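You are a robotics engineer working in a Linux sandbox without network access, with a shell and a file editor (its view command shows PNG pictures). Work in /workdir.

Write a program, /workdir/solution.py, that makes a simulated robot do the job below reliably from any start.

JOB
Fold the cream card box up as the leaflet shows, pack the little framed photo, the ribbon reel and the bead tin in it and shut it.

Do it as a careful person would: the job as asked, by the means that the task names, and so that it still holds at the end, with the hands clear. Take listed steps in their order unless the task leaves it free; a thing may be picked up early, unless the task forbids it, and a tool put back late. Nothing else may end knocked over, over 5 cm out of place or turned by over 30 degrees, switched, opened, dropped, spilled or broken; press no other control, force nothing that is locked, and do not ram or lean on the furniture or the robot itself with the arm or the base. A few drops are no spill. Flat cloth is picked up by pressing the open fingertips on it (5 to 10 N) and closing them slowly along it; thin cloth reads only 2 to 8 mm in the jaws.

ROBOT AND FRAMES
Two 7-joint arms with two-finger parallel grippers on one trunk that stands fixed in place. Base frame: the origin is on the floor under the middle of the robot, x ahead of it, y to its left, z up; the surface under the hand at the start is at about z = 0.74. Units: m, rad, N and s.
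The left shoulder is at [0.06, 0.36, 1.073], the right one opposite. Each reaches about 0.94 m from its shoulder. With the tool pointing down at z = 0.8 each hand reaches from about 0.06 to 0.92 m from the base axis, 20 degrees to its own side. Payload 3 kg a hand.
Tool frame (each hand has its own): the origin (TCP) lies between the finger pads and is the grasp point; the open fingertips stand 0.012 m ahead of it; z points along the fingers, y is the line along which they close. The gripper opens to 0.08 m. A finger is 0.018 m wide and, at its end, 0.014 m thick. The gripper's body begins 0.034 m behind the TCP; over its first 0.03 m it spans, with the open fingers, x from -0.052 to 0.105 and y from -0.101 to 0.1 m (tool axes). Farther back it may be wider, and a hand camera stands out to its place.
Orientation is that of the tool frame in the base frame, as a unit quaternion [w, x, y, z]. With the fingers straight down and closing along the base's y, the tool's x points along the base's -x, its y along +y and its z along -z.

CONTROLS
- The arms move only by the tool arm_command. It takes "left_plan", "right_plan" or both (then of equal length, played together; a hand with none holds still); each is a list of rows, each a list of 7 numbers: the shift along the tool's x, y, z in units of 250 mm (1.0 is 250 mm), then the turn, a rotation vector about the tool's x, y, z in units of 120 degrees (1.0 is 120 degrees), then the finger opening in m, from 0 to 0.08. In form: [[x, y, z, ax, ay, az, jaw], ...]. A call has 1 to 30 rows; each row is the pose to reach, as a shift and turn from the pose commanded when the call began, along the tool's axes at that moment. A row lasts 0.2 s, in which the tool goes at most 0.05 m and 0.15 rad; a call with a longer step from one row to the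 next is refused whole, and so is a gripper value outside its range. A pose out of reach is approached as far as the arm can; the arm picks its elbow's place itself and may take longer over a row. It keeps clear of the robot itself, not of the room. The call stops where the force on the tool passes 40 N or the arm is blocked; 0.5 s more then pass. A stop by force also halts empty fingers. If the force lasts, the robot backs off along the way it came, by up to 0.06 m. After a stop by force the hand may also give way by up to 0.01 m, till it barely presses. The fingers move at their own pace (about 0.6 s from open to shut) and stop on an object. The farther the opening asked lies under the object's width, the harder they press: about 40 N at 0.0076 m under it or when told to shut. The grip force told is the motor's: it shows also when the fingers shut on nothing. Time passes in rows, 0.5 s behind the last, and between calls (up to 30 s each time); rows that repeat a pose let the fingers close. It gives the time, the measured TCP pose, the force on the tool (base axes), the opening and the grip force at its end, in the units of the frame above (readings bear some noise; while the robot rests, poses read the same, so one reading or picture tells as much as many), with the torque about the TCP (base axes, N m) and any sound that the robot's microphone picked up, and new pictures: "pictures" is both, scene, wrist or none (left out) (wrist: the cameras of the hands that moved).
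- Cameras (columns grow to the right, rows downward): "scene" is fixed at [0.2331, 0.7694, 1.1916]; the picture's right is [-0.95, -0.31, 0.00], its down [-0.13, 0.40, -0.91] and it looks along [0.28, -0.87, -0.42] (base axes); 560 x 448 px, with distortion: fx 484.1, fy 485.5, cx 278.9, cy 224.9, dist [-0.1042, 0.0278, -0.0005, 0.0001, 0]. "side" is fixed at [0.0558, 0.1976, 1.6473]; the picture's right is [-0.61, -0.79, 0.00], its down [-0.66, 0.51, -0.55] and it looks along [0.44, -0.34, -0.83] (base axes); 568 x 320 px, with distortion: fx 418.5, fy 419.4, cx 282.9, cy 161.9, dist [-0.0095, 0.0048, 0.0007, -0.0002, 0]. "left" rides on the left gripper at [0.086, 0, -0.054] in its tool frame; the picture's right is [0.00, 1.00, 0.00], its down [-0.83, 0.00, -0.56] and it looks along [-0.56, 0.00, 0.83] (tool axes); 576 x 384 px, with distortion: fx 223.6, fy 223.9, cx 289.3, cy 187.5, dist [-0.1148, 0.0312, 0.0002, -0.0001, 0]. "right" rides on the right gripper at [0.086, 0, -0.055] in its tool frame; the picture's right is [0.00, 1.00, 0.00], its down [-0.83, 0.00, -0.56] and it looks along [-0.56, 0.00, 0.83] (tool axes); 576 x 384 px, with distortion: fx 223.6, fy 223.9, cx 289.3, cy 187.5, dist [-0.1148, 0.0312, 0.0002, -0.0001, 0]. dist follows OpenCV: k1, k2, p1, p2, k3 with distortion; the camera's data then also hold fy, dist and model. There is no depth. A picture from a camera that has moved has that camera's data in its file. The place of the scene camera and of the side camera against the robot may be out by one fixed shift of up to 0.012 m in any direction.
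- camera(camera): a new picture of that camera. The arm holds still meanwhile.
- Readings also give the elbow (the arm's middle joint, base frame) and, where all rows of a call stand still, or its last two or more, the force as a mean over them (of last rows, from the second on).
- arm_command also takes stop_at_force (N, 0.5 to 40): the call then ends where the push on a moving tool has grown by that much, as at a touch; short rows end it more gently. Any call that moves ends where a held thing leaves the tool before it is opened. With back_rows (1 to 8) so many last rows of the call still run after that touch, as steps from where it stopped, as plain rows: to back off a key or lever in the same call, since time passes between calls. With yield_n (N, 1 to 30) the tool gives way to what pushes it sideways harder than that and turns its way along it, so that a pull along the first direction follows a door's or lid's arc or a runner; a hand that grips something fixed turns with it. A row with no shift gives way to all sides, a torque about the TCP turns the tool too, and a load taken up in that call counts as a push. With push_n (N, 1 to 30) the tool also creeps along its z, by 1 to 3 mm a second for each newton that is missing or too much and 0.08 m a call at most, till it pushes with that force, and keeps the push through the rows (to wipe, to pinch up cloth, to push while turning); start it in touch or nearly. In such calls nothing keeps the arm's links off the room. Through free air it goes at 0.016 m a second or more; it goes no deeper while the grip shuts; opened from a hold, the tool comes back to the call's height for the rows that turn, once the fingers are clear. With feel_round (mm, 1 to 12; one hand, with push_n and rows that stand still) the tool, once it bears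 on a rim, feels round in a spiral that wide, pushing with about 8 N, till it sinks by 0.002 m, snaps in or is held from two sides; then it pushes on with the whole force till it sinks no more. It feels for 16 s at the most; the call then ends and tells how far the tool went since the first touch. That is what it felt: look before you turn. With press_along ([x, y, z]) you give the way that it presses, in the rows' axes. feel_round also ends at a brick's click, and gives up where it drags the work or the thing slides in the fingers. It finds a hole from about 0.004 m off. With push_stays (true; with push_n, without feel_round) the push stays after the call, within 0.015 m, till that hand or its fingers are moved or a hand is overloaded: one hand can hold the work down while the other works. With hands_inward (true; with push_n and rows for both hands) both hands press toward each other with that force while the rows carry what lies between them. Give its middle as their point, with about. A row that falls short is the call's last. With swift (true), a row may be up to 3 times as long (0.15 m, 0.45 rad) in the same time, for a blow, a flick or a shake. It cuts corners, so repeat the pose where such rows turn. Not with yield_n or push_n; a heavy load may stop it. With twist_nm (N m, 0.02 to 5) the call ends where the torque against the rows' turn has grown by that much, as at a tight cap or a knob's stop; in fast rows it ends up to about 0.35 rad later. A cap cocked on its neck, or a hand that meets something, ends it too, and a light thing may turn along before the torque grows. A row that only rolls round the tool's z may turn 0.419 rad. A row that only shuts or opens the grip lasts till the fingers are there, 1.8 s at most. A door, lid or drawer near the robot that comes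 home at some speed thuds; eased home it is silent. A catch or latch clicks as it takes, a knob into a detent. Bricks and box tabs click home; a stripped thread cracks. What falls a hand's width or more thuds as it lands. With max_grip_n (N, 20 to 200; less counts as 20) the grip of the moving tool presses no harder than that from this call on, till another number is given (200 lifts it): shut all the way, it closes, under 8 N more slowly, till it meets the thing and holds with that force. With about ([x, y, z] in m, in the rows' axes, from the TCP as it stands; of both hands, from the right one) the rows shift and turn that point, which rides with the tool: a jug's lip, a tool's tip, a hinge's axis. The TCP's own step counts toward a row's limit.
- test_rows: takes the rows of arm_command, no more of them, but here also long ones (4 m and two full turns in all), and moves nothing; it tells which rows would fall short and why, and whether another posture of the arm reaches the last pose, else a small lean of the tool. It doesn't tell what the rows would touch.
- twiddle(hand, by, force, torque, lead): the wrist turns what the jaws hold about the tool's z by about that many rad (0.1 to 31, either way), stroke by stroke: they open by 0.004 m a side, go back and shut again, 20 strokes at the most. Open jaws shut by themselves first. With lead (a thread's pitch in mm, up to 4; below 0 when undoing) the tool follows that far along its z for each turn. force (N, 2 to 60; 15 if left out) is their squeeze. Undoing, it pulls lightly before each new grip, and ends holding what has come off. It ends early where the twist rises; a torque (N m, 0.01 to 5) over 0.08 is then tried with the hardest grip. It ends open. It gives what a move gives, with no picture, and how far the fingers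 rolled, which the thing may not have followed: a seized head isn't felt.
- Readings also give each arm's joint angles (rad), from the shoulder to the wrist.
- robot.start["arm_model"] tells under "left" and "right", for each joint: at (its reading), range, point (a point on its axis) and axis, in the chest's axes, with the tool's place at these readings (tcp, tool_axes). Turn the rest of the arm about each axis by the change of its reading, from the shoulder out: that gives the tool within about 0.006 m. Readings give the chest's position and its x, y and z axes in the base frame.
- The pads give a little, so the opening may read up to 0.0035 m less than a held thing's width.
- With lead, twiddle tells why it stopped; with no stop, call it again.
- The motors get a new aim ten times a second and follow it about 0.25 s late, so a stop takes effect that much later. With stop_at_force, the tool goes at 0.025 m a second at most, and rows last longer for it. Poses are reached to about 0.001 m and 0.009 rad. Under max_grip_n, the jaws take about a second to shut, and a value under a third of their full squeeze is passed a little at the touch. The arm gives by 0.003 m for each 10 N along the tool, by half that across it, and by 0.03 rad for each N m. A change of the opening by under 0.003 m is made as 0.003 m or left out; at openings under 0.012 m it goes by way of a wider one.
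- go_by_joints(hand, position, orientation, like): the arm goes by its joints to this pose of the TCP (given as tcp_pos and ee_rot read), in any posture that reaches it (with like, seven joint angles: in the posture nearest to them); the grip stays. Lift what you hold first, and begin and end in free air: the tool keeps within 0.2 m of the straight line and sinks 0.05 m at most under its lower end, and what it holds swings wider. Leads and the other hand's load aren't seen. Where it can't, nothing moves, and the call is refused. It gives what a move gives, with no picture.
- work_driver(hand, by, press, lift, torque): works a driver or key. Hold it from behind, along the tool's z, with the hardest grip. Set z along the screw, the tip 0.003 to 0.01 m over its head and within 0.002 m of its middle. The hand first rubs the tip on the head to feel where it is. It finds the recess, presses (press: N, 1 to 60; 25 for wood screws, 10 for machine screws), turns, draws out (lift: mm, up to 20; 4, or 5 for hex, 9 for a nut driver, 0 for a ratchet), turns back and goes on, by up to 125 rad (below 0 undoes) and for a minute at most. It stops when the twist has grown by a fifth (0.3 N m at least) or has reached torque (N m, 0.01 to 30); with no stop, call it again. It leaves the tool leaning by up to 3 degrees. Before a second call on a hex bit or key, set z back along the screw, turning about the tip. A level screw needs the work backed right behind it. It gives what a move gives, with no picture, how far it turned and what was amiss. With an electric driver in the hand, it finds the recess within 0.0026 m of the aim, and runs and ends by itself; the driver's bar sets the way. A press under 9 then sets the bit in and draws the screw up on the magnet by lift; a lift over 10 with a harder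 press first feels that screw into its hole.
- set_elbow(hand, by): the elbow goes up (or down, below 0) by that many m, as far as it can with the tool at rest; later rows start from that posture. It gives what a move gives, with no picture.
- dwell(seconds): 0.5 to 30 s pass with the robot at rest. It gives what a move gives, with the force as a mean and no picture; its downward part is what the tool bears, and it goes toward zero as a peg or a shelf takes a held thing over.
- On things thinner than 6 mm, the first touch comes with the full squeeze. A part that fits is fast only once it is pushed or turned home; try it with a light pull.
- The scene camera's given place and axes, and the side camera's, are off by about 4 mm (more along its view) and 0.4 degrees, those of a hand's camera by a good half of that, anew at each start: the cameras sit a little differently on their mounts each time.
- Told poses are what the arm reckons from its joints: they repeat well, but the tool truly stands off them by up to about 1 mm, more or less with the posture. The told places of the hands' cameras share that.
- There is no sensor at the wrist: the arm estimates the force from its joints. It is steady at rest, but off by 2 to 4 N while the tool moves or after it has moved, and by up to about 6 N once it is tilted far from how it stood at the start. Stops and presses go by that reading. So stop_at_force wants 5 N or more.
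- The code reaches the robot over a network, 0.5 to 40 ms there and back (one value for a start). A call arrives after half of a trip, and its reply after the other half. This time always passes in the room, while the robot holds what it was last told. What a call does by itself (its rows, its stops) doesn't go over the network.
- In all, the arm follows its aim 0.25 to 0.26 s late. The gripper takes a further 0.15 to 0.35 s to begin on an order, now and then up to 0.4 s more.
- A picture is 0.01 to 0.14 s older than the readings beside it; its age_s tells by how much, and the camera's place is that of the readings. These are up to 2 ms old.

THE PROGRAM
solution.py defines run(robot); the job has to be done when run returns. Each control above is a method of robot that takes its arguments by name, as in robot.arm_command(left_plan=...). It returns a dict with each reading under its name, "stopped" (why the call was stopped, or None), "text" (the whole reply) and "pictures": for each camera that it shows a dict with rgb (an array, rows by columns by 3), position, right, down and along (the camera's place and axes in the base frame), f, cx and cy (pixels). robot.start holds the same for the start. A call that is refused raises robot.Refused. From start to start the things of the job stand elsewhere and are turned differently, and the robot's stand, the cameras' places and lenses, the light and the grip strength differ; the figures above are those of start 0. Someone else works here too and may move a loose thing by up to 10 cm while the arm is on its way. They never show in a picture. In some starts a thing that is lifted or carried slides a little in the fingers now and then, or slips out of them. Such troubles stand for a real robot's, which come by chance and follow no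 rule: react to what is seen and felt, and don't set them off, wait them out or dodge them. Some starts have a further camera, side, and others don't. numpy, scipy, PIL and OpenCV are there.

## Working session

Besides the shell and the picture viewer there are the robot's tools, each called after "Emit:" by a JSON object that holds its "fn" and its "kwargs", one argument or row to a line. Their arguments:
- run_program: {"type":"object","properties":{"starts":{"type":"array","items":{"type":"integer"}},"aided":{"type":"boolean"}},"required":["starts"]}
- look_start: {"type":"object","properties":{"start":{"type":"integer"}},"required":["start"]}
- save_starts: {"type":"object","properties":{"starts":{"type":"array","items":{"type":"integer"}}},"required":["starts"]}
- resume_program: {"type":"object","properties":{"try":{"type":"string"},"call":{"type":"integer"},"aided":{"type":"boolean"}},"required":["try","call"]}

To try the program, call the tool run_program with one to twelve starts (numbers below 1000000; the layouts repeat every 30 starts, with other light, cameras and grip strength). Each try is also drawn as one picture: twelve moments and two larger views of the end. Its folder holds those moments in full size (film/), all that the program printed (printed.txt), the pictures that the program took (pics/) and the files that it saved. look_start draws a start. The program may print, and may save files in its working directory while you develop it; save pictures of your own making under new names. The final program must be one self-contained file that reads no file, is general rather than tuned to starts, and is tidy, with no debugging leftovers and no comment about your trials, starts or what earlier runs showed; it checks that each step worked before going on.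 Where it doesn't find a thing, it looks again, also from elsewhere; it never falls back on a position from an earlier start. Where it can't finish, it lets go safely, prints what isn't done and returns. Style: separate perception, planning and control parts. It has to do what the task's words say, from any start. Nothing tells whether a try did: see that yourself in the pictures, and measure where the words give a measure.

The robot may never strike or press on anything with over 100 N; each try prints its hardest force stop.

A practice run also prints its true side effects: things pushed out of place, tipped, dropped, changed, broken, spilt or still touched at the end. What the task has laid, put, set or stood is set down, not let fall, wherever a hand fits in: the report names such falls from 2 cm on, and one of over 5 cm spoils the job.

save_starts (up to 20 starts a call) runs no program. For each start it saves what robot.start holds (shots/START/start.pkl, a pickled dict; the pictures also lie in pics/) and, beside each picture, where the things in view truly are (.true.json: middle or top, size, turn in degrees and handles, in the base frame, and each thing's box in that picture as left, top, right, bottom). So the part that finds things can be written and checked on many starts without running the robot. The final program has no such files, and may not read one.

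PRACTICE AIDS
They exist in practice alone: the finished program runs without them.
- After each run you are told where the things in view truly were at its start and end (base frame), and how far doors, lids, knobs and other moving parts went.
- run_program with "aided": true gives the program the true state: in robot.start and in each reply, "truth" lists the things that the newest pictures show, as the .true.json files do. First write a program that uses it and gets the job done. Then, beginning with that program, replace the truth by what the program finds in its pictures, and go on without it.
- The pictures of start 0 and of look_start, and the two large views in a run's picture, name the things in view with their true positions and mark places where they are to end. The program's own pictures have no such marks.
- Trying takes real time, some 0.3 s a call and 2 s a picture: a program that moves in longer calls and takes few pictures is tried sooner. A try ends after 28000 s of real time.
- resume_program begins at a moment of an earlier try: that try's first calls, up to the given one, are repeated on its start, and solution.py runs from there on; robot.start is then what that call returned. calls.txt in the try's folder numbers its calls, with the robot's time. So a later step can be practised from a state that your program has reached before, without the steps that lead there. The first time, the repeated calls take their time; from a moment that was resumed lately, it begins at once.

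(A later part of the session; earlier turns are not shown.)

Emit:
{"fn": "resume_program", "kwargs": {
  "try": "071_start39",
  "call": 209,
  "aided": true
}}

```text
start 39: the program ran to its end; ended at 481 s after 27 calls; force stops 1, the hardest at 48 N; side effects: none; picture: runs/074_start39/film.png
truly, at the start (base frame, m): cream card box middle [0.62, 0.025, 0.741], turned 179.0 degrees; little framed photo middle [0.667, 0.307, 0.748], turned -74.0 degrees; cream card box inside top [0.62, 0.023, 0.743], turned 179.0 degrees; ribbon reel middle [0.53, 0.287, 0.749], turned -102.0 degrees; bead tin middle [0.608, -0.348, 0.749], turned -75.0 degrees; cream card box inner wall middle [0.623, 0.175, 0.741], turned to 0.0 degrees (shut 90.0, open 0.0); cream card box right front ear middle [0.513, 0.129, 0.741], turned to -0.0 degrees (shut 90.0, open 0.0); cream card box wall top middle [0.622, 0.15, 0.741], turned to -0.0 degrees (shut 90.0, open 0.0); cream card box front wall middle [0.622, 0.124, 0.741], turned to -0.0 degrees (shut 90.0, open 0.0); cream card box lid middle [0.616, -0.169, 0.741], turned to 0.0 degrees (shut 90.0, open 0.0); cream card box left lid wing middle [0.715, -0.174, 0.741], turned to 0.0 degrees (shut 90.0, open 0.0); cream card box lid flap middle [0.614, -0.258, 0.741], turned to 0.0 degrees (shut 90.0, open 0.0); cream card box back wall middle [0.618, -0.075, 0.741], turned to -0.0 degrees (shut 90.0, open 0.0); cream card box left back ear middle [0.727, -0.076, 0.741], turned to 0.0 degrees (shut 90.0, open 0.0); cream card box right lid wing middle [0.516, -0.169, 0.741], turned to 0.0 degrees (shut 90.0, open 0.0); cream card box right side middle [0.511, 0.027, 0.741], turned to 0.0 degrees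 (shut 90.0, open 0.0)
truly, at the end (base frame, m): cream card box middle [0.463, 0.09, 0.741], turned -174.0 degrees; little framed photo middle [0.667, 0.307, 0.748], turned -74.0 degrees; cream card box inside top [0.463, 0.089, 0.743], turned -174.0 degrees; ribbon reel middle [0.532, 0.311, 0.749], turned -103.0 degrees; bead tin middle [0.612, -0.367, 0.749], turned -76.0 degrees; cream card box inner wall middle [0.454, 0.175, 0.793], turned to 72.0 degrees (shut 90.0, open 0.0); cream card box wall top middle [0.452, 0.194, 0.781], turned to 30.1 degrees (shut 90.0, open 0.0); cream card box left back ear middle [0.533, 0.017, 0.765], turned to 74.6 degrees (shut 90.0, open 0.0); cream card box right front ear middle [0.397, 0.158, 0.765], turned to 88.6 degrees (shut 90.0, open 0.0); cream card box front wall middle [0.454, 0.18, 0.759], turned to 52.2 degrees (shut 90.0, open 0.0); cream card box right side middle [0.375, 0.082, 0.764], turned to 87.1 degrees (shut 90.0, open 0.0); cream card box left front ear middle [0.514, 0.17, 0.766], turned to 88.5 degrees (shut 90.0, open 0.0); cream card box back wall middle [0.472, -0.008, 0.744], turned to 5.1 degrees (shut 90.0, open 0.0); cream card box lid middle [0.481, -0.102, 0.751], turned to -0.6 degrees (shut 90.0, open 0.0); cream card box right back ear middle [0.408, 0.012, 0.765], turned to 91.3 degrees (shut 90.0, open 0.0); cream card box left lid wing middle [0.58, -0.095, 0.752], turned to 0.9 degrees (shut 90.0, open 0.0)
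truly, parts that move: cream card box inner wall turns from 90 (shut) to 0 (open) degrees: 0 at the start, 0 to 122.9 on the way, 72 at the end; cream card box right front ear turns from 90 (shut) to 0 (open) degrees: -0 at the start, -0 to 96.5 on the way, 88.6 at the end; cream card box wall top turns from 90 (shut) to 0 (open) degrees: -0 at the start, -0.2 to 60.1 on the way, 30.1 at the end; cream card box front wall turns from 90 (shut) to 0 (open) degrees: -0 at the start, -0.1 to 90.8 on the way, 52.2 at the end; cream card box lid turns from 90 (shut) to 0 (open) degrees: 0 at the start, -0.6 to 10.6 on the way, -0.6 at the end; cream card box left lid wing turns from 90 (shut) to 0 (open) degrees: 0 at the start, 0 to 8.4 on the way, 0.9 at the end; cream card box lid flap turns from 90 (shut) to 0 (open) degrees: 0 at the start, 0 to 0.1 on the way, 0.1 at the end; cream card box back wall turns from 90 (shut) to 0 (open) degrees: -0 at the start, -0 to 17.9 on the way, 5.1 at the end
== 8 roll and lock the front wall (call 209)
28 F,T,I [90, 36, 123] ears 90 90 jaw 24.7 tip z 13.6 f [-0. -2.  3.]
   ! 226 stopped in row 18 (left hand): the held thing left the tool; the commanded pose is now the measured one
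   ! 227 stopped in row 5 (left hand): the held thing left the tool; the commanded pose is now the measured one
45 F,T,I [90, 60, 119] ears 90 90 jaw 8.7 tip z 7.6 f [-0.  1.  0.]
35/0 F,T,I [90, 51, 120] ears 90 90 jaw 14.4 tip z 12.1 f [-0. -0.  1.]
   TROUBLE at 229 ['carry_out:1544', 'roll_front:1417', 'move:1047', 'move_both:1025', 'check_apart:1002']
Trying to roll and lock the front wall: the arms would touch each other.
   ! 230 stopped in row 10 (right hand): the force on the tool passed its limit at 48 N (the readings are from after the stop); the commanded pose is now the measured one
   TROUBLE at 230 ['run:1560', 'carry_out:1547', 'let_go:1174', 'move:1047', 'move_both:1043']
Giving up: stopped in row 10 (right hand): the force on the tool passed its limit at 48 N (the readings are from after the stop); the commanded pose is now the measured o
```

```bash
cd /workdir; wc -l dev/p/*.py; cat dev/b.sh; cat dev/p/a_model.py
```

```text
  170 dev/p/a_model.py
  361 dev/p/b_see.py
  318 dev/p/c_plan.py
  250 dev/p/d_ctrl.py
  472 dev/p/e_job.py
 1571 total
#!/bin/bash
cd /workdir; cat dev/p/a_model.py dev/p/b_see.py dev/p/c_plan.py dev/p/d_ctrl.py dev/p/e_job.py "$@" > solution.py; python3 -c "exec(open('/workdir/solution.py').read())"
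"""Fold the cream card box as its leaflet shows, pack the photo, the reel and the tin, and shut it.

Lengths are in mm, angles in degrees and forces in N. The box frame lies on the table under the
middle of the box's floor, with y toward the lid. A hinge reads 0 when flat and 90 when folded.
"""
import itertools
import re
from collections import namedtuple
from functools import partial

import cv2
import numpy as np
from scipy.ndimage import gaussian_filter1d, map_coordinates
from scipy.optimize import least_squares
from scipy.spatial.transform import Rotation

HANDS = ('left', 'right')
TABLE_Z = 740.0
X, Y, Z = np.eye(3)


class Trouble(Exception):
    """A step did not go as it should."""


def vec(*values):
    return np.array(values, float)


def heading(angle):
    return vec(np.cos(np.radians(angle)), np.sin(np.radians(angle)))


def rot(axis, angle):
    return Rotation.from_rotvec(np.radians(angle) * axis / np.linalg.norm(axis)).as_matrix()


def wrap(angle, period=360):
    return (angle + period / 2) % period - period / 2


def on_table(points, pose, z=0.0):
    """Base-frame places of (x, y[, z]) points given in a frame that lies on the table at pose."""
    points = np.asarray(points, float)
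    if points.shape[-1] == 2:
        points = np.concatenate([points, np.zeros_like(points[..., :1])], -1)
    return points @ rot(Z, pose[2]).T + vec(pose[0], pose[1], TABLE_Z + z)


def rectangle(x0, x1, y0, y1):
    return np.array([(x0, y0), (x1, y0), (x1, y1), (x0, y1)], float)


# ======================================================================================
# The box and the things to pack
# ======================================================================================

CARD = 3.0
SIDE_X, SIDE_LENGTH = 86.5, 45.5
EAR_Y = 73.2
END_Y, WALL_HEIGHT, ROLL_WIDTH = 76.5, 45.2, 6.7
LID_LENGTH = 142.9
FLAP_Y, FLAP_LENGTH = 264.6, 37.4
WING_X, WING_LENGTH = 82.0, 36.5

Panel = namedtuple('Panel', 'parent hinge outward outline')


def blank_panels():
    """The panels of the flat blank, each after the panel it hangs on; names with 1 or -1 tell the side."""
    def tapered(y0, half0, y1, half1):
        return np.array([(half0, y0), (half1, y1), (-half1, y1), (-half0, y0)])

    panels = {
        'floor': Panel(None, 0 * X, Y, tapered(-END_Y, SIDE_X, END_Y, SIDE_X)),
        'front wall': Panel('floor', -END_Y * Y, -Y, tapered(-END_Y, 88, -121.7, 88)),
        'wall top': Panel('front wall', -121.7 * Y, -Y, tapered(-121.7, 85, -128.4, 85)),
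        'inner wall': Panel('wall top', -128.4 * Y, -Y, tapered(-128.4, 83.5, -171.5, 80.5)),
        'back wall': Panel('floor', END_Y * Y, Y, tapered(END_Y, 86, 121.7, 86)),
        'lid': Panel('back wall', 121.7 * Y, Y, tapered(121.7, WING_X, FLAP_Y, WING_X)),
        'flap': Panel('lid', FLAP_Y * Y, Y, tapered(FLAP_Y, 77, FLAP_Y + FLAP_LENGTH, 64))}
    for s in (1, -1):
        m = vec(s, 1)
        panels['side', s] = Panel('floor', s * SIDE_X * X, s * X, m * rectangle(SIDE_X, 132, -74, 74))
        panels['front ear', s] = Panel(('side', s), -EAR_Y * Y, -Y, m * [
            (89, -EAR_Y), (130, -EAR_Y), (130, -110), (120, -130.5), (89, -130.5)])
        panels['back ear', s] = Panel(('side', s), EAR_Y * Y, Y, m * [
            (89, EAR_Y), (130, EAR_Y), (130, 106), (120, 125.5), (89, 125.5)])
        panels['tab', s] = Panel('inner wall', -171.5 * Y, -Y, m * rectangle(30, 63, -174.5, -171.5))
        panels['wing', s] = Panel('lid', s * WING_X * X, s * X, m * [
            (WING_X, 128), (100, 138), (110, 150), (118.5, 169), (118.5, 243), (WING_X, 258)])
    return panels


PANELS = blank_panels()


def rim_points(outline, spacing=7.0):
    """Points along an outline, each as (underside, top side, top side a little farther along)."""
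    points = []
    for a, b in zip(outline, np.roll(outline, -1, 0)):
        length = np.linalg.norm(b - a)
        count = int(length // spacing)
        for t in (np.arange(count) + 0.5) / max(count, 1):
            p = a + (b - a) * t
            points.append([(*p, 0), (*p, CARD), (*(p + (b - a) / length), CARD)])
    return np.array(points)


RIMS = {name: rim_points(panel.outline) for name, panel in PANELS.items()}
SLABS = {name: np.array([(*p, z) for p in panel.outline for z in (0, CARD)]) for name, panel in PANELS.items()}


class Box:
    """Where the box lies (x, y, yaw) and how far its hinges are folded.

    While it is tipped, the back wall lies on the table and the tray stands up from it."""

    def __init__(self, pose, angles=None, tipped=False):
        self.pose = vec(*pose)
        self.angles = dict(angles or dict.fromkeys(PANELS, 0.0))
        self.tipped = tipped

    def but(self, pose=None, angles=()):
        return Box(self.pose if pose is None else pose, {**self.angles, **dict(angles)}, self.tipped)

    @property
    def axes(self):
        return rot(Z, self.pose[2])

    def at(self, x, y, z):
        return on_table((x, y, z), self.pose)

    def seat(self, thing):
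        return vec(*self.at(*thing.seat, 0)[:2], self.pose[2])

    def local(self, point):
        return (point - self.at(0, 0, 0)) @ self.axes

    def placed(self, points):
        """Base-frame places of points given panel by panel in the flat blank."""
        def hinged(frame, panel, angle):
            turn = rot(np.cross(panel.outward, Z), angle)
            pivot = panel.hinge + Z * CARD / 2
            return frame[0] @ turn, frame[1] + frame[0] @ (pivot - turn @ pivot)

        frames = {None: (self.axes, self.at(0, 0, 0))}
        if self.tipped:
            frames[None] = hinged(frames[None], PANELS['back wall'], -self.angles['back wall'])
        for name, panel in PANELS.items():
            frames[name] = hinged(frames[panel.parent], panel, self.angles[name])
        return [points[name] @ frames[name][0].T + frames[name][1] for name in PANELS]


# width: across the jaws; seat: place in the box; colour: test on log(R/G) and log(B/G) against the table
Thing = namedtuple('Thing', 'name width length height seat colour')
PHOTO = Thing('little framed photo', 54, 74, 17, (-30, -15), lambda red, blue: (red < -0.11) & (blue > 0.02))
REEL = Thing('ribbon reel', 50, 50, 18, (24, 35), lambda red, blue: (red > 0.3) & (blue > 0.08))
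TIN = Thing('bead tin', 42, 62, 18, (37, -25), lambda red, blue: (red > 0.0) & (blue < -0.38))
THINGS = (PHOTO, REEL, TIN)
REEL_LABEL = 41.0


def footprint(thing, margin=0.0):
    """Outline of a thing in its own frame, whose x runs across the jaws."""
    if thing is REEL:
        return np.array([heading(a) for a in range(0, 360, 15)]) * (thing.width / 2 + margin)
    return rectangle(-1, 1, -1, 1) * (vec(thing.width, thing.length) / 2 + margin)
```

```bash
cd /workdir; cat dev/p/c_plan.py
```

```text
# ======================================================================================
# Planning
# ======================================================================================

Pose = namedtuple('Pose', 'position axes jaw')
TIP, FINGER, HALF_FINGER = 12.0, 13.0, 8.7       # tips ahead of the tool point; a finger's thickness; half its width
OPEN = 80.0
SHOULDER = {'left': vec(60, 360, 1073), 'right': vec(60, -360, 1073)}
WRIST_RANGE = (325, 745)          # level distances from the shoulder at which the wrist moves freely


def tool(camera_side, lean=0.0):
    """Tool axes with the fingers down and the camera to this side; lean tips the wrist toward the camera."""
    return rot(np.cross(Z, camera_side), lean) @ np.array([camera_side, np.cross(camera_side, Z), -Z]).T


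def touching(place, axes, jaw, point=(0, 0, TIP)):
    """The pose that puts a point of the tool at a place."""
    return Pose(place - axes @ vec(*point), axes, jaw)


def shifted(pose, shift, jaw=None):
    return Pose(pose.position + shift, pose.axes, pose.jaw if jaw is None else jaw)


def within_reach(hand, pose):
    """The pose, moved as far as needed to keep the wrist at an easy distance from the shoulder."""
    out = (pose.position - 227 * pose.axes[:, 2] - SHOULDER[hand]) * (1, 1, 0)
    span = np.linalg.norm(out)
    return shifted(pose, out * (np.clip(span, WRIST_RANGE[0] + 15, WRIST_RANGE[1]) / span - 1))


def pushing(hand, pose, force):
    """The aim beyond a pose in contact at which the arm's give makes it push with this force."""
    out = (pose.position - SHOULDER[hand]) * (1, 1, 0)
    out /= np.linalg.norm(out)
    return shifted(pose, 0.47 * force + 0.06 * force[2] * Z + 0.154 * (out * force[2] + Z * (out @ force)))


class Stance:
    """The box as the robot stands to it: which hand has which end, and which side is the near one."""

    def __init__(self, box):
        self.box, self.ex, self.ey = box, box.axes[:, 0], box.axes[:, 1]
        self.near = 1 if self.ex[0] < 0 else -1
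        self.front, self.back = HANDS[::self.near]
        self.homeward = self.near * self.ex

    def outward(self, hand):
        return -self.ey if hand == self.front else self.ey

    def height(self):
        return max(slab[:, 2].max() for slab in self.box.placed(SLABS)) - TABLE_Z

    def watching(self, hand, y=None):
        """Above the hand's own end of the box, with the camera on the whole of it."""
        y = y or (-170 if hand == self.front else 200)
        return within_reach(hand, Pose(self.box.at(0, y, max(200, self.height() + 65)), tool(self.outward(hand)), OPEN))

    def aside(self, hand):
        return within_reach(hand, Pose(self.box.at(0, -320 if hand == self.front else 380, 225), tool(self.outward(hand)), OPEN))

    def across(self, tilt):
        """Tool axes with the jaws along the box; tilt tips the wrist toward the lid end."""
        axes = rot(self.ex, -tilt) @ tool(self.homeward)
        return axes, np.sign(tool(self.homeward)[:, 1] @ -self.ey)

    def poking(self, hand, y, z, lean, force=0.0):
        """Shut fingertips, leaning outward, with their inner edge at y, z on the box's middle line."""
        axes = tool(self.outward(hand), lean)
        return pushing(hand, touching(self.box.at(0, y, z), axes, 0, (-HALF_FINGER, 0, TIP)), -force * self.outward(hand))

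    def handle(self, jaw, above=0.0):
        """The hand and its pose for gripping the box: by the front roll once that is there, else by the near side."""
        if self.box.angles['front wall'] < 80:
            return self.front, Pose(self.box.at(self.near * SIDE_X, 20, 36 + above), tool(-self.ey), jaw)
        tilt = self.box.angles['back wall'] * self.box.tipped
        y, z = vec(END_Y, CARD / 2) + 149.8 * heading(180 - tilt) + (39.5 + above) * heading(90 - tilt)
        return self.back if self.box.tipped else self.front, Pose(self.box.at(0, y, z), self.across(tilt)[0], jaw)


class Blade:
    """The outer face of a finger in the upright plane across a crease: u runs outward from it and z up."""

    def __init__(self, hand, box, crease, outward, length, camera_side, lean=0.0):
        self.hand, self.length, self.lean = hand, length, lean
        self.origin, self.outward = box.at(*crease, 0), box.axes @ outward
        self.axes = tool(camera_side, lean)
        self.felt = vec(0, 0)             # where the crease proved to be, by touch

    def point(self, jaw):
        return vec(7.5 * np.sign(self.lean), -np.sign(self.axes[:, 1] @ self.outward) * (FINGER + jaw / 2), TIP)

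    def place(self, u, z):
        return self.origin + self.outward * (u + self.felt[0]) + Z * (z + self.felt[1])

    def at(self, u, z, jaw=0.0, force=(0, 0)):
        pose = touching(self.place(u, z), self.axes, jaw, self.point(jaw))
        return pushing(self.hand, pose, self.outward * force[0] + Z * force[1])

    def read(self, pose):
        offset = pose.position + pose.axes @ self.point(0) - self.origin
        return vec(offset @ self.outward, offset[2]) - self.felt

    def on_edge(self, angle, force, height):
        """Pressing on the panel's cut edge, toward the crease, with the tip this high at the start."""
        u, z = vec(0, height + 0.8) + (self.length - 0.5) * heading(angle) + 0.8 * heading(angle - 90)
        return self.at(u - 0.5, z, force=-force * heading(angle))

    def on_face(self, angle, force=0.0, beyond=0.0, spread=False):
        """Pushing on the panel's outer face; spread keeps the other finger behind the crease."""
        reach = self.length + beyond + np.interp(angle, (105, 140), (-13.5, -4.5))
        u, z = vec(0.07 * max(0, 105 - angle), CARD / 2) + reach * heading(angle) + CARD / 2 * heading(angle - 90)
        return self.at(u, z, max(0, 2 * (20 - u)) * spread, force * heading(angle + 90))

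    def on_roll(self, wall, roll, along, jaw=0.0, drop=0.0):
        """On the inner wall, so far along it, with the front wall and the two creases at its top folded so far."""
        u, z = roll_point(wall, roll, along) + drop * vec(0.27, -1)
        return self.at(u, max(3, z), jaw)


def roll_point(wall, roll, along):
    return (vec(0, CARD / 2) + WALL_HEIGHT * heading(wall) + ROLL_WIDTH * heading(wall + roll / 2)
            + along * heading(wall + roll) + CARD / 2 * heading(wall + roll - 90))


def roll_paths(blade):
    """Raises the front wall and rolls the inner wall over it; the outer finger ends up backing the wall."""
    raising = [blade.at(104, 12), blade.at(102, 4)] + [
        blade.on_roll(wall, roll, 46, drop=27) for wall, roll in
        ((0, 37), (4, 45), (8, 52), (14, 57), (20, 62), (28, 65), (35, 68))]
    rolling = [blade.on_roll(*way) for way in (
        (42, 68, 18), (50, 68, 19), (58, 67, 20), (65, 66, 21, 20), (72, 65, 23, 30), (80, 64, 25, 40),
        (85, 63, 28, 50), (90, 62, 31, 60), (90, 66, 35, 60), (90, 70, 39, 60), (90, 80, 42, 60), (90, 90, 44, 60))]
    tucking = []
    for stop in (105, 115, 125, 135, 145, 153, 160):
        for roll in (stop - 6, stop - 3, stop, stop):
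            u, z = roll_point(89, roll, np.interp(roll, (90, 150), (31, 38.5)))
            tucking.append(blade.at(u - FINGER, z, 60 if roll < 116 else 4.5 - u))
    return raising, rolling, tucking


def backing_pose(stance, blade, u, z, rock, width, lean=0.0):
    """Jaws this wide astride the front wall, the outer pad's tip at u, z; the wrist rocks outward and leans along it."""
    axes, front = stance.across(-rock)
    return touching(blade.place(u, z), rot(np.cross(stance.homeward, Z), lean) @ axes, width, (0, front * width / 2, TIP))


def righting_path(stance, blade, wall):
    """Sets a rolled but unlocked front wall upright again, and brings the inner finger down on the inner wall."""
    way = [(wall, 25, 35, 60)] + [(a, 0, 35, 60) for a in np.linspace(wall - 5, 90, 7)]
    way += [(90, 0, 32, 38), (90, 0, 32, 38), (90, 1, 20, 36), (90, 2, 10, 36), (90, 3, 0, 36)]
    return [backing_pose(stance, blade, *(vec(0, CARD / 2) + 36 * heading(a) + (CARD / 2 + gap) * heading(a - 90)), rock, jaw)
            for a, gap, rock, jaw in way]


def pinch_path(stance, blade):
    """Squeezes the inner wall upright with a rock of the wrist, so that its tabs come over their slots."""
    way = ((27, 9, 0), (27, 7, 0), (23, 7, 1), (19, 7, 3), (15, 7, 6), (12, 7, 9), (11, 7, 12), (10, 7, 6), (10, 7, 0))
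    return [backing_pose(stance, blade, CARD / 2, z, rock, width)._replace(jaw=width * (width > 12))
            for width, z, rock in way for _ in range(5)]


def seating_path(stance, blade, depth):
    """Holds the roll loosely while the palm presses it down, the fingertips aiming at this height, then pinches it."""
    way = ((14, 12, 0), (14, 14, 15), (10.5, 11, 15), (10.5, 7, 15), (10.5, depth, 15), (0, depth, 15), (14, 12, 15))
    return [backing_pose(stance, blade, CARD / 2, z, 0, 10, lean)._replace(jaw=jaw) for jaw, z, lean in way for _ in range(5)]


def ear_pose(stance, side, end, angle, gap=0.0):
    """The narrow side of the fingertips on an ear that is folded by this angle."""
    along, inward = end * Y, -side * X
    cos, sin = heading(angle)
    place = vec(side * 87.5, end * EAR_Y, np.interp(angle, (0, 40, 90, 120, 158), (8, 9, 15, 11, 7)))
    place += 38 * (along * cos + inward * sin) + (CARD / 2 + gap) * (along * sin - inward * cos)
    cos, sin = heading(np.clip(angle, 5, 140))
    axes = tool(stance.box.axes @ (along * sin - inward * cos), np.interp(angle, (90, 140), (10, 4)))
    return touching(stance.box.at(*place), axes, 0, (-HALF_FINGER, 0, TIP))


def tipping_pose(stance, angle, force=0.0, gap=0.0):
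    """Fingertips on the front wall of the tray tipped by this angle, pushing toward the back crease."""
    y, z = (154.6 + gap) * heading(180 - angle) + 28.5 * heading(90 - angle)
    pose = stance.poking(stance.front, END_Y + y, CARD / 2 + z, 0)
    return pushing(stance.front, pose, -force * (stance.ey * y + Z * z) / np.hypot(y, z))


def lid_point(wall, lid, along, gap=0.0):
    return (vec(END_Y, CARD / 2) + WALL_HEIGHT * heading(wall) + along * heading(wall + lid)
            + (CARD / 2 + gap) * heading(wall + lid - 90))


def lid_pose(stance, wall, lid, along, jaw=0.0, gap=0.0):
    """The leading finger on the outside of the lid, the wrist leaning back."""
    axes, front = stance.across(50)
    corner = jaw / 2 + np.interp(130 - wall - lid, (-3, 3), (0, FINGER))
    return touching(stance.box.at(0, *lid_point(wall, lid, along, gap)), axes, jaw, (0, front * corner, TIP))


def spanning_pose(stance, ajar, gap=0.0):
    """Open jaws over the back corner: one finger backs the wall, the other holds the lid this far ajar."""
    axes, front = stance.across(ajar + np.degrees(np.arcsin(0.155 * np.cos(np.radians(ajar)))))
    return touching(stance.box.at(0, END_Y + 2 + gap, 36), axes, OPEN, (0, -front * OPEN / 2, TIP))


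def flap_pose(stance, ajar, flap, force=0.0, gap=0.0):
    """Fingertips on the flap of the lid that stands this far ajar."""
    angle = 180 - ajar + flap
    y, z = lid_point(90, 90 - ajar, LID_LENGTH, -CARD / 2) + 22 * heading(angle) + (CARD / 2 + gap) * heading(angle - 90)
    return stance.poking(stance.front, y, z, 25, force)


FOLDING_ROOM = (rectangle(-168, 168, -138, 260), rectangle(-88, 88, -212, 342))
# For folding each kind of panel: how far out and along the box the wrist stands, and how far out the hand reaches
REACH = {'side': (150, -50, 238), 'back ear': (156, 111, 222), 'front ear': (156, -111, 222), 'wing': (140, 270, 225),
         'front wall': (38, -195, 130), 'back wall': (0, -90, 100), 'flap': (38, 320, 130)}


def shortfall(table, poses, hinges):
    """For each pose of the box, by how much the room before the leaflet and the reach fall short for these folds."""
    stance, lack = Stance(Box(poses[0])), np.zeros(len(poses))
    places, ex, ey = poses[:, :2], heading(poses[:, 2]).T, heading(poses[:, 2] + 90).T
    for hinge in hinges:
        name, side = hinge if isinstance(hinge, tuple) else (hinge, stance.near)
        wrist, y, hand = REACH[name]
        room = np.min([table.value(table.room, places + ex * side * hand + ey * (y + d)) for d in range(-60, 41, 20)], 0)
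        span = np.linalg.norm(places + ex * side * wrist + ey * y - SHOULDER[stance.front if y < 0 else stance.back][:2], axis=1)
        lack = np.max([lack, 13 - room, WRIST_RANGE[0] - span, span - WRIST_RANGE[1]], 0)
    return lack


def slide_path(start, goal):
    """Poses of the box from start to goal: first round and toward the robot, then along the table's edge."""
    middle = (0, 64)
    goal = vec(*goal[:2], start[2] + wrap(goal[2] - start[2]))
    a, b = (vec(*on_table(middle, pose)[:2], pose[2]) for pose in (start, goal))
    bend = vec(b[0], a[1], b[2]) if b[0] < a[0] else vec(a[0], b[1], a[2])
    way = [p + (q - p) * t for p, q in ((a, bend), (bend, b)) for t in np.linspace(0.125, 1, 8)]
    return [vec(*on_table(-vec(*middle), w)[:2], w[2]) for w in way]


def swept(table, box, goal):
    """The cells that the box passes over on its way to goal."""
    return table.draw([slab for pose in [box.pose] + slide_path(box.pose, goal)[1::2] for slab in box.but(pose).placed(SLABS)])


def room_needed(table, box, goal):
    """The cells that the box passes over on its way to goal and that the fingers need here and there."""
    outlines = [on_table(outline, goal) for outline in FOLDING_ROOM]
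    outlines.append(on_table(rectangle(100, 168, -65, 65) * (Stance(box).near, 1), box.pose))
    return swept(table, box, goal) | table.draw(outlines)


def in_the_way(table, room, places):
    return [thing for thing, pose in places.items() if (room & table.draw([on_table(footprint(thing, 4), pose)])).any()]


def work_place(table, box, places, folds):
    """Where the box should lie for the first of these folds, so that all of them take few slides."""
    near, columns, slide = Stance(box).near, np.arange(80, 231, 10), 2.0
    poses = np.array([box.pose] + [(table.edge + x, near * y, 90 + 90 * near) for y in range(-20, 201, 20) for x in columns])
    x, y = poses[:, 0] - table.edge, near * poses[:, 1]
    unease = (np.maximum(0, 130 - x) / 500 + abs(y - 60) / 2000 + np.maximum(0, abs(wrap(poses[:, 2], 180)) - 5) / 4
              + np.max([0 * x, 72 - x, -30 - y, y - 210], 0))
    costs = np.zeros(len(poses))
    for hinges in folds[::-1]:
        costs = shortfall(table, poses, hinges) / 2 + unease + np.minimum(costs, costs.min() + slide)

    def full_cost(k):
        room = room_needed(table, box, poses[k])
        overlap = (room & table.taken & ~table.tall).sum() + (swept(table, box, poses[k]) & table.tall).sum()
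        return costs[k] + slide * (k > 0) + overlap / 4 + 0.8 * len(in_the_way(table, room, places))

    if costs[0] < costs.min() + 0.5 and full_cost(0) < costs.min() + slide:
        return box.pose
    rows = costs[1:].reshape(-1, len(columns))
    best = min([0, *(1 + np.arange(len(rows)) * len(columns) + rows.argmin(1))], key=full_cost)
    return poses[best] if best else box.pose


def nearer_hand(place):
    return 'left' if place[1] > 0 else 'right'


def grasp_choices(table, thing, pose, others):
    """(room to spare, ease for the wrist, bearing of the camera against the thing) for each way to grip it."""
    low = table.distance(table.taken | table.draw([on_table(footprint(t), p) for t, p in others.items()]))
    fingers = [(s * (thing.width / 2 + d), y) for s in (1, -1) for d in (5, 16, 28) for y in (-9, 9)]
    hand = [(x, y) for x in (-100, -50, 0, 50, 100) for y in (-31, 31)] + [(0, -52), (-20, 105), (20, 105)]
    easiest = 115 if nearer_hand(pose) == 'left' else -115
    choices = []
    for turn in range(0, 360, 30 if thing is REEL else 180):
        frame = pose + (0, 0, turn)
        room = min(table.value(low, on_table(fingers, frame)).min(), table.value(table.room, on_table(hand, frame)).min())
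        ease = 1 - abs(wrap(frame[2] + 90 - easiest)) / 125
        if ease > 0:
            choices.append((room, ease, turn + 90))
    return choices


def grasp_turn(table, thing, pose, others):
    return max(grasp_choices(table, thing, pose, others), key=lambda c: min(c[0], 10) + c[1])[2]


def spare_place(table, room, thing, pose, others):
    """The nearest place for a thing that is out of the way and where it can be gripped."""
    blocked = room | ~table.top | table.draw([on_table(footprint(t), p) for t, p in others.items()], 25)
    free = table.distance(blocked)
    spots = table.points[::2, ::2][free[::2, ::2] > thing.width / 2 + 12]
    spots = spots[(spots[:, 0] > table.edge + 60) & (np.linalg.norm(spots - SHOULDER[nearer_hand(pose)][:2], axis=1) < 790)]
    for spot in spots[np.argsort(np.linalg.norm(spots - pose[:2], axis=1))][:400]:
        place = vec(*spot, pose[2])
        if table.value(free, on_table(footprint(thing), place)).min() > 12 and \
                max(grasp_choices(table, thing, place, others))[0] > 10:
            return place
    raise Trouble(f'there is no free place for the {thing.name}')
```

```bash
cd /workdir; cat dev/p/d_ctrl.py
```

```text
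# ======================================================================================
# Control
# ======================================================================================

ELBOW_SWING = {'left': 30, 'right': 38}
EASY_JOINTS = vec(-0.9, 0.7, 1.3, 2.3, -1.0, 0.9, -0.7)


class Arm:
    """Kinematics of one arm (joints in rad), and balls that fill its links."""

    def __init__(self, model, chest, chest_axes):
        axes, chest = np.array(chest_axes).T, np.array(chest) * 1000
        self.rest, self.limits = np.array(model['at']), np.array(model['range'])
        self.points = np.array(model['point']) @ axes.T * 1000 + chest
        self.hinges = np.array(model['axis']) @ axes.T
        self.hinges /= np.linalg.norm(self.hinges, axis=1, keepdims=True)
        self.tcp, self.tool = axes @ model['tcp'] * 1000 + chest, axes @ np.array(model['tool_axes']).T
        shoulder, upper, elbow, wrist = self.points[[0, 2, 3, 5]]
        forward = self.hinges[4] * np.sign(self.hinges[4] @ (wrist - elbow))
        balls = [(2, upper, 65), (3, elbow, 70), (2, (shoulder + upper) / 2, 65), (5, wrist, 52),
                 (5, (wrist + self.tcp - self.tool[:, 2] * 227) / 2, 47)]
        balls += [(4, wrist + self.hinges[5] * side - forward * back, radius) for side, back, radius in (
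            (82, 0, 50), (85, 60, 40), (80, 110, 35), (50, 160, 40), (0, 220, 60), (0, 280, 60))]
        balls += [(5, self.tcp - self.tool[:, 2] * back, 46) for back in (245, 207, 170)]
        hand = [(0, 0, -130, 45), (60, 0, -130, 28), (88, 0, -55, 22), (-35, 0, -66, 19)]
        hand += [(0, y, z, 32) for y in (-72, -36, 0, 36, 72) for z in (-62, -90)]
        balls += [(6, self.tcp + self.tool @ ball[:3], ball[3]) for ball in hand]
        self.links, self.middles, self.radii = (np.array(column) for column in zip(*balls))

    def frames(self, joints):
        turns, shifts = [np.eye(3)], [np.zeros(3)]
        for turn, point in zip(Rotation.from_rotvec(self.hinges * (joints - self.rest)[:, None]).as_matrix(), self.points):
            shifts.append(shifts[-1] + turns[-1] @ (point - turn @ point))
            turns.append(turns[-1] @ turn)
        return np.array(turns[1:]), np.array(shifts[1:])

    def balls(self, joints):
        turns, shifts = self.frames(joints)
        return np.einsum('nij,nj->ni', turns[self.links], self.middles) + shifts[self.links]

    def linearised(self, joints):
        """The tool's place and axes, its Jacobian (m, rad), and the places of the joints."""
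        turns, shifts = self.frames(joints)
        tcp, hinges = turns[6] @ self.tcp + shifts[6], np.einsum('nij,nj->ni', turns, self.hinges)
        points = np.einsum('nij,nj->ni', turns, self.points) + shifts
        return tcp, turns[6] @ self.tool, np.r_[np.cross(hinges, tcp - points).T / 1000, hinges.T], points

    def follow(self, joints, pose):
        """The joints after a short step to a pose by the least motion."""
        for _ in range(3):
            tcp, axes, jacobian, _ = self.linearised(joints)
            miss = np.r_[(pose.position - tcp) / 1000, Rotation.from_matrix(pose.axes @ axes.T).as_rotvec()]
            joints = joints + jacobian.T @ np.linalg.solve(jacobian @ jacobian.T + 1e-5 * np.eye(6), miss)
        return joints

    def ease(self, joints):
        """1 or more in an easy posture, 0 at a joint's end or where the arm loses a way to move."""
        spare = min((joints - self.limits[:, 0]).min(), (self.limits[:, 1] - joints).min())
        return min(spare / 0.25, np.linalg.svd(self.linearised(joints)[2], compute_uv=False)[-1] / 0.1)

    def swing(self, joints):
        """How far the elbow is swung outward from straight up, about the line from shoulder to wrist."""
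        shoulder, elbow, wrist = self.linearised(joints)[3][[0, 3, 5]]
        line = (wrist - shoulder) / np.linalg.norm(wrist - shoulder)
        up = Z - line * line[2]
        out = np.cross(up, line) * np.sign(shoulder[1])
        return np.degrees(np.arctan2((elbow - shoulder) @ out, (elbow - shoulder) @ up))

    def swung(self, joints, pose, swing):
        for _ in range(60):
            miss = swing - self.swing(joints)
            if abs(miss) < 0.5:
                break
            idle = np.linalg.svd(self.linearised(joints)[2])[2][-1]
            rate = (self.swing(joints + idle * 1e-3) - self.swing(joints)) / 1e-3
            joints = self.follow(joints + idle * np.clip(miss / rate, -0.15, 0.15), pose)
        return joints


def turn_between(a, b):
    return Rotation.from_matrix(a.T @ b).as_rotvec()


def attitude(hand, axes):
    """Tool axes as a lean and a bearing of the camera; the bearing never passes the wrist's dead zone."""
    pivot = np.cross(-Z, axes[:, 2])
    lean = pivot / (np.linalg.norm(pivot) + 1e-12) * np.arctan2(np.linalg.norm(pivot), -axes[2, 2])
    x, y, _ = Rotation.from_rotvec(-lean).apply(axes[:, 0])
    side = 1 if hand == 'left' else -1
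    return np.r_[np.degrees(lean), side * (wrap(side * np.degrees(np.arctan2(y, x)) - 99) + 99)]


def in_steps(hand, start, way, step, turn):
    rows = []
    for goal in way:
        a, b = attitude(hand, start.axes), attitude(hand, goal.axes)
        angle = 0.6 * np.linalg.norm((b - a)[:3]) + 0.75 * np.linalg.norm(b - a)
        count = int(max(np.linalg.norm(goal.position - start.position) / step, angle / turn) - 1e-6) + 1
        for t in np.arange(1, count + 1) / count:
            *lean, bearing = a + (b - a) * t
            axes = Rotation.from_rotvec(np.radians(lean)).as_matrix() @ tool(vec(*heading(bearing), 0))
            rows.append(Pose(start.position + (goal.position - start.position) * t, axes, goal.jaw))
        start = goal
    return rows


class Hands:
    """Moves the two hands through poses, keeps the arms apart, and takes their cameras' pictures."""

    def __init__(self, robot):
        self.robot, self.state, self.clicks = robot, dict(robot.start), 0
        self.arms = {hand: Arm(self.state['arm_model'][hand], self.state['chest position'], self.state['chest axes'])
                     for hand in HANDS}
        self.aim = {hand: self.measured(hand) for hand in HANDS}
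        self.cameras = {hand: Camera() for hand in HANDS}

    def call(self, control, **arguments):
        try:
            reply = getattr(self.robot, control)(**arguments)
        except self.robot.Refused as refusal:
            raise Trouble(f'{control} was refused: {refusal}')
        self.state.update(reply)
        self.clicks += sum(line.count('click') for line in reply['text'].splitlines() if line.startswith('heard'))
        return reply

    def measured(self, hand):
        w, x, y, z = self.state[hand + '_ee_rot']
        return Pose(np.array(self.state[hand + '_tcp_pos']) * 1000, Rotation.from_quat((x, y, z, w)).as_matrix(),
                    float(np.clip(self.state[hand + '_width'] * 1000, 0, OPEN)))

    def force(self, hand):
        return np.array(self.state[hand + '_contact_force'])

    def joints(self):
        return {hand: np.array(self.state[hand + '_joint angles']) for hand in HANDS}

    def gap(self, joints):
        left, right = (self.arms[hand].balls(joints[hand]) for hand in HANDS)
        radii = self.arms['left'].radii[:, None] + self.arms['right'].radii
        return (np.linalg.norm(left[:, None] - right, axis=2) - radii).min()

    def foresee(self, rows, joints):
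        """The joints of both arms after each row."""
        course = []
        for poses in zip(*rows.values()):
            joints = {**joints, **{hand: self.arms[hand].follow(joints[hand], pose) for hand, pose in zip(rows, poses)}}
            course.append(joints)
        return course

    def check_apart(self, course):
        if min(map(self.gap, course)) < min(-4.0, self.gap(self.joints()) - 2):
            raise Trouble('the arms would touch each other')

    def plan(self, hand, rows):
        start = self.aim[hand]
        return [[*map(float, (row.position - start.position) @ start.axes / 250),
                 *map(float, np.degrees(turn_between(start.axes, row.axes)) / 120),
                 float(np.clip(row.jaw, 0, OPEN)) / 1000] for row in rows]

    def move_both(self, ways, step=45.0, turn=6.3, trim=False, touch=None, sliding=False):
        """Plays a way of poses for one hand or each.

        With trim the way ends in free air, and what the hand is then off is allowed for in later moves.
        With touch it is given up at a push of so many newtons. With sliding, card may slip from the jaws."""
        rows = {hand: in_steps(hand, self.aim[hand], way, step, turn) for hand, way in ways.items()}
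        count = max(map(len, rows.values()))
        rows = {hand: way + way[-1:] * (count - len(way)) for hand, way in rows.items()}
        done = 0
        while done < count:
            end = done + 1
            while end < min(count, done + 30) and all(
                    np.linalg.norm(turn_between(self.aim[hand].axes, rows[hand][end].axes)) < 2 for hand in rows):
                end += 1
            part = {hand: way[done:end] for hand, way in rows.items()}
            self.check_apart(self.foresee(part, self.joints()))
            reply = self.call('arm_command', pictures='none', **({'stop_at_force': touch} if touch else {}),
                              **{hand + '_plan': self.plan(hand, way) for hand, way in part.items()})
            slip = re.search(r'row (\d+).*held thing left', reply['stopped'] or '')
            short = False
            for hand, way in part.items():
                goal, now = way[-1], self.measured(hand)
                miss, twist = now.position - goal.position, turn_between(goal.axes, now.axes)
                if reply['stopped'] or hand + ' hand out of reach' in reply['text']:
                    goal = now._replace(jaw=goal.jaw)
                    short |= np.linalg.norm(miss) > 6 or np.linalg.norm(twist) > 0.08
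                elif trim and end == count:
                    share = max(0.4, 1 - 0.7 / (np.linalg.norm(miss) + 1e-6))
                    goal = Pose(goal.position + share * miss, goal.axes @ Rotation.from_rotvec(0.3 * twist).as_matrix(), goal.jaw)
                self.aim[hand] = goal
            if sliding and slip:
                end = done + int(slip[1])
            elif reply['stopped'] or short:
                raise Trouble(reply['stopped'] or 'a pose is out of reach')
            done = end

    def move(self, hand, way, **options):
        self.move_both({hand: list(way)}, **options)

    def grip(self, hand, jaw):
        """Opens or shuts the jaws where they are, and gives the width they come to."""
        self.move(hand, [self.aim[hand]._replace(jaw=jaw)] * 5)
        return self.measured(hand).jaw

    def wait(self, seconds):
        self.call('dwell', seconds=seconds)

    def posture(self, hand, pose, way):
        """The joints for a pose from which the way that follows is easy and clear of the other arm."""
        arm, usual = self.arms[hand], EASY_JOINTS
        for row in in_steps(hand, Pose(*arm.linearised(usual)[:2], 0), [pose], 120, 25):
            usual = arm.swung(arm.follow(usual, row), row, ELBOW_SWING[hand])
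        rows, options = {hand: in_steps(hand, pose, [pose, *way], 45, 12)}, []
        for change in (0, 10, -10, 20, -20, 30, -30):
            joints = arm.swung(usual, pose, ELBOW_SWING[hand] + change)
            course = self.foresee(rows, {**self.joints(), hand: joints})
            score = min(min(1, arm.ease(j[hand]), (self.gap(j) + 2) / 12) for j in course)
            options.append((score - abs(change) / 300, joints))
            if score == 1:
                break
        return max(options, key=lambda option: option[0])[1]

    def fly(self, hand, goal, way=()):
        """Goes through free air by the joints, into a good posture for the way that follows."""
        joints, now = self.posture(hand, goal, way), self.joints()
        if abs(joints - now[hand]).max() < 0.15:
            return
        self.check_apart([{**now, hand: now[hand] + (joints - now[hand]) * t} for t in np.linspace(0.1, 1, 10)])
        x, y, z, w = Rotation.from_matrix(goal.axes).as_quat().tolist()
        reply = self.call('go_by_joints', hand=hand, position=(goal.position / 1000).tolist(), orientation=[w, x, y, z],
                          like=joints.tolist())
        self.aim[hand] = self.measured(hand)._replace(jaw=self.aim[hand].jaw)
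        if reply['stopped']:
            raise Trouble(reply['stopped'])

    def solids(self, hand):
        """The two fingers and the gripper's body, each as the corners of a convex solid."""
        pose = self.measured(hand)
        finger = [(pose.jaw / 2 + y, z) for y, z in ((-2, 14), (15, 14), (-2, -14), (6, -40), (34, -34))]
        solids = [[(x, s * y, z) for x in (-12, 12) for y, z in finger] for s in (1, -1)]
        solids.append(list(itertools.product((-33, 33), (-110, 110), (-33, -60))))
        return [np.array(solid) @ pose.axes.T + pose.position for solid in solids]

    def view(self, hand):
        other = HANDS[hand == 'left']
        picture = self.call('camera', camera=hand)['pictures'][hand]
        balls = zip(self.arms[other].balls(self.joints()[other]), self.arms[other].radii + 14)
        return View(picture, self.cameras[hand], self.solids(hand) + self.solids(other)[:2], balls)
```

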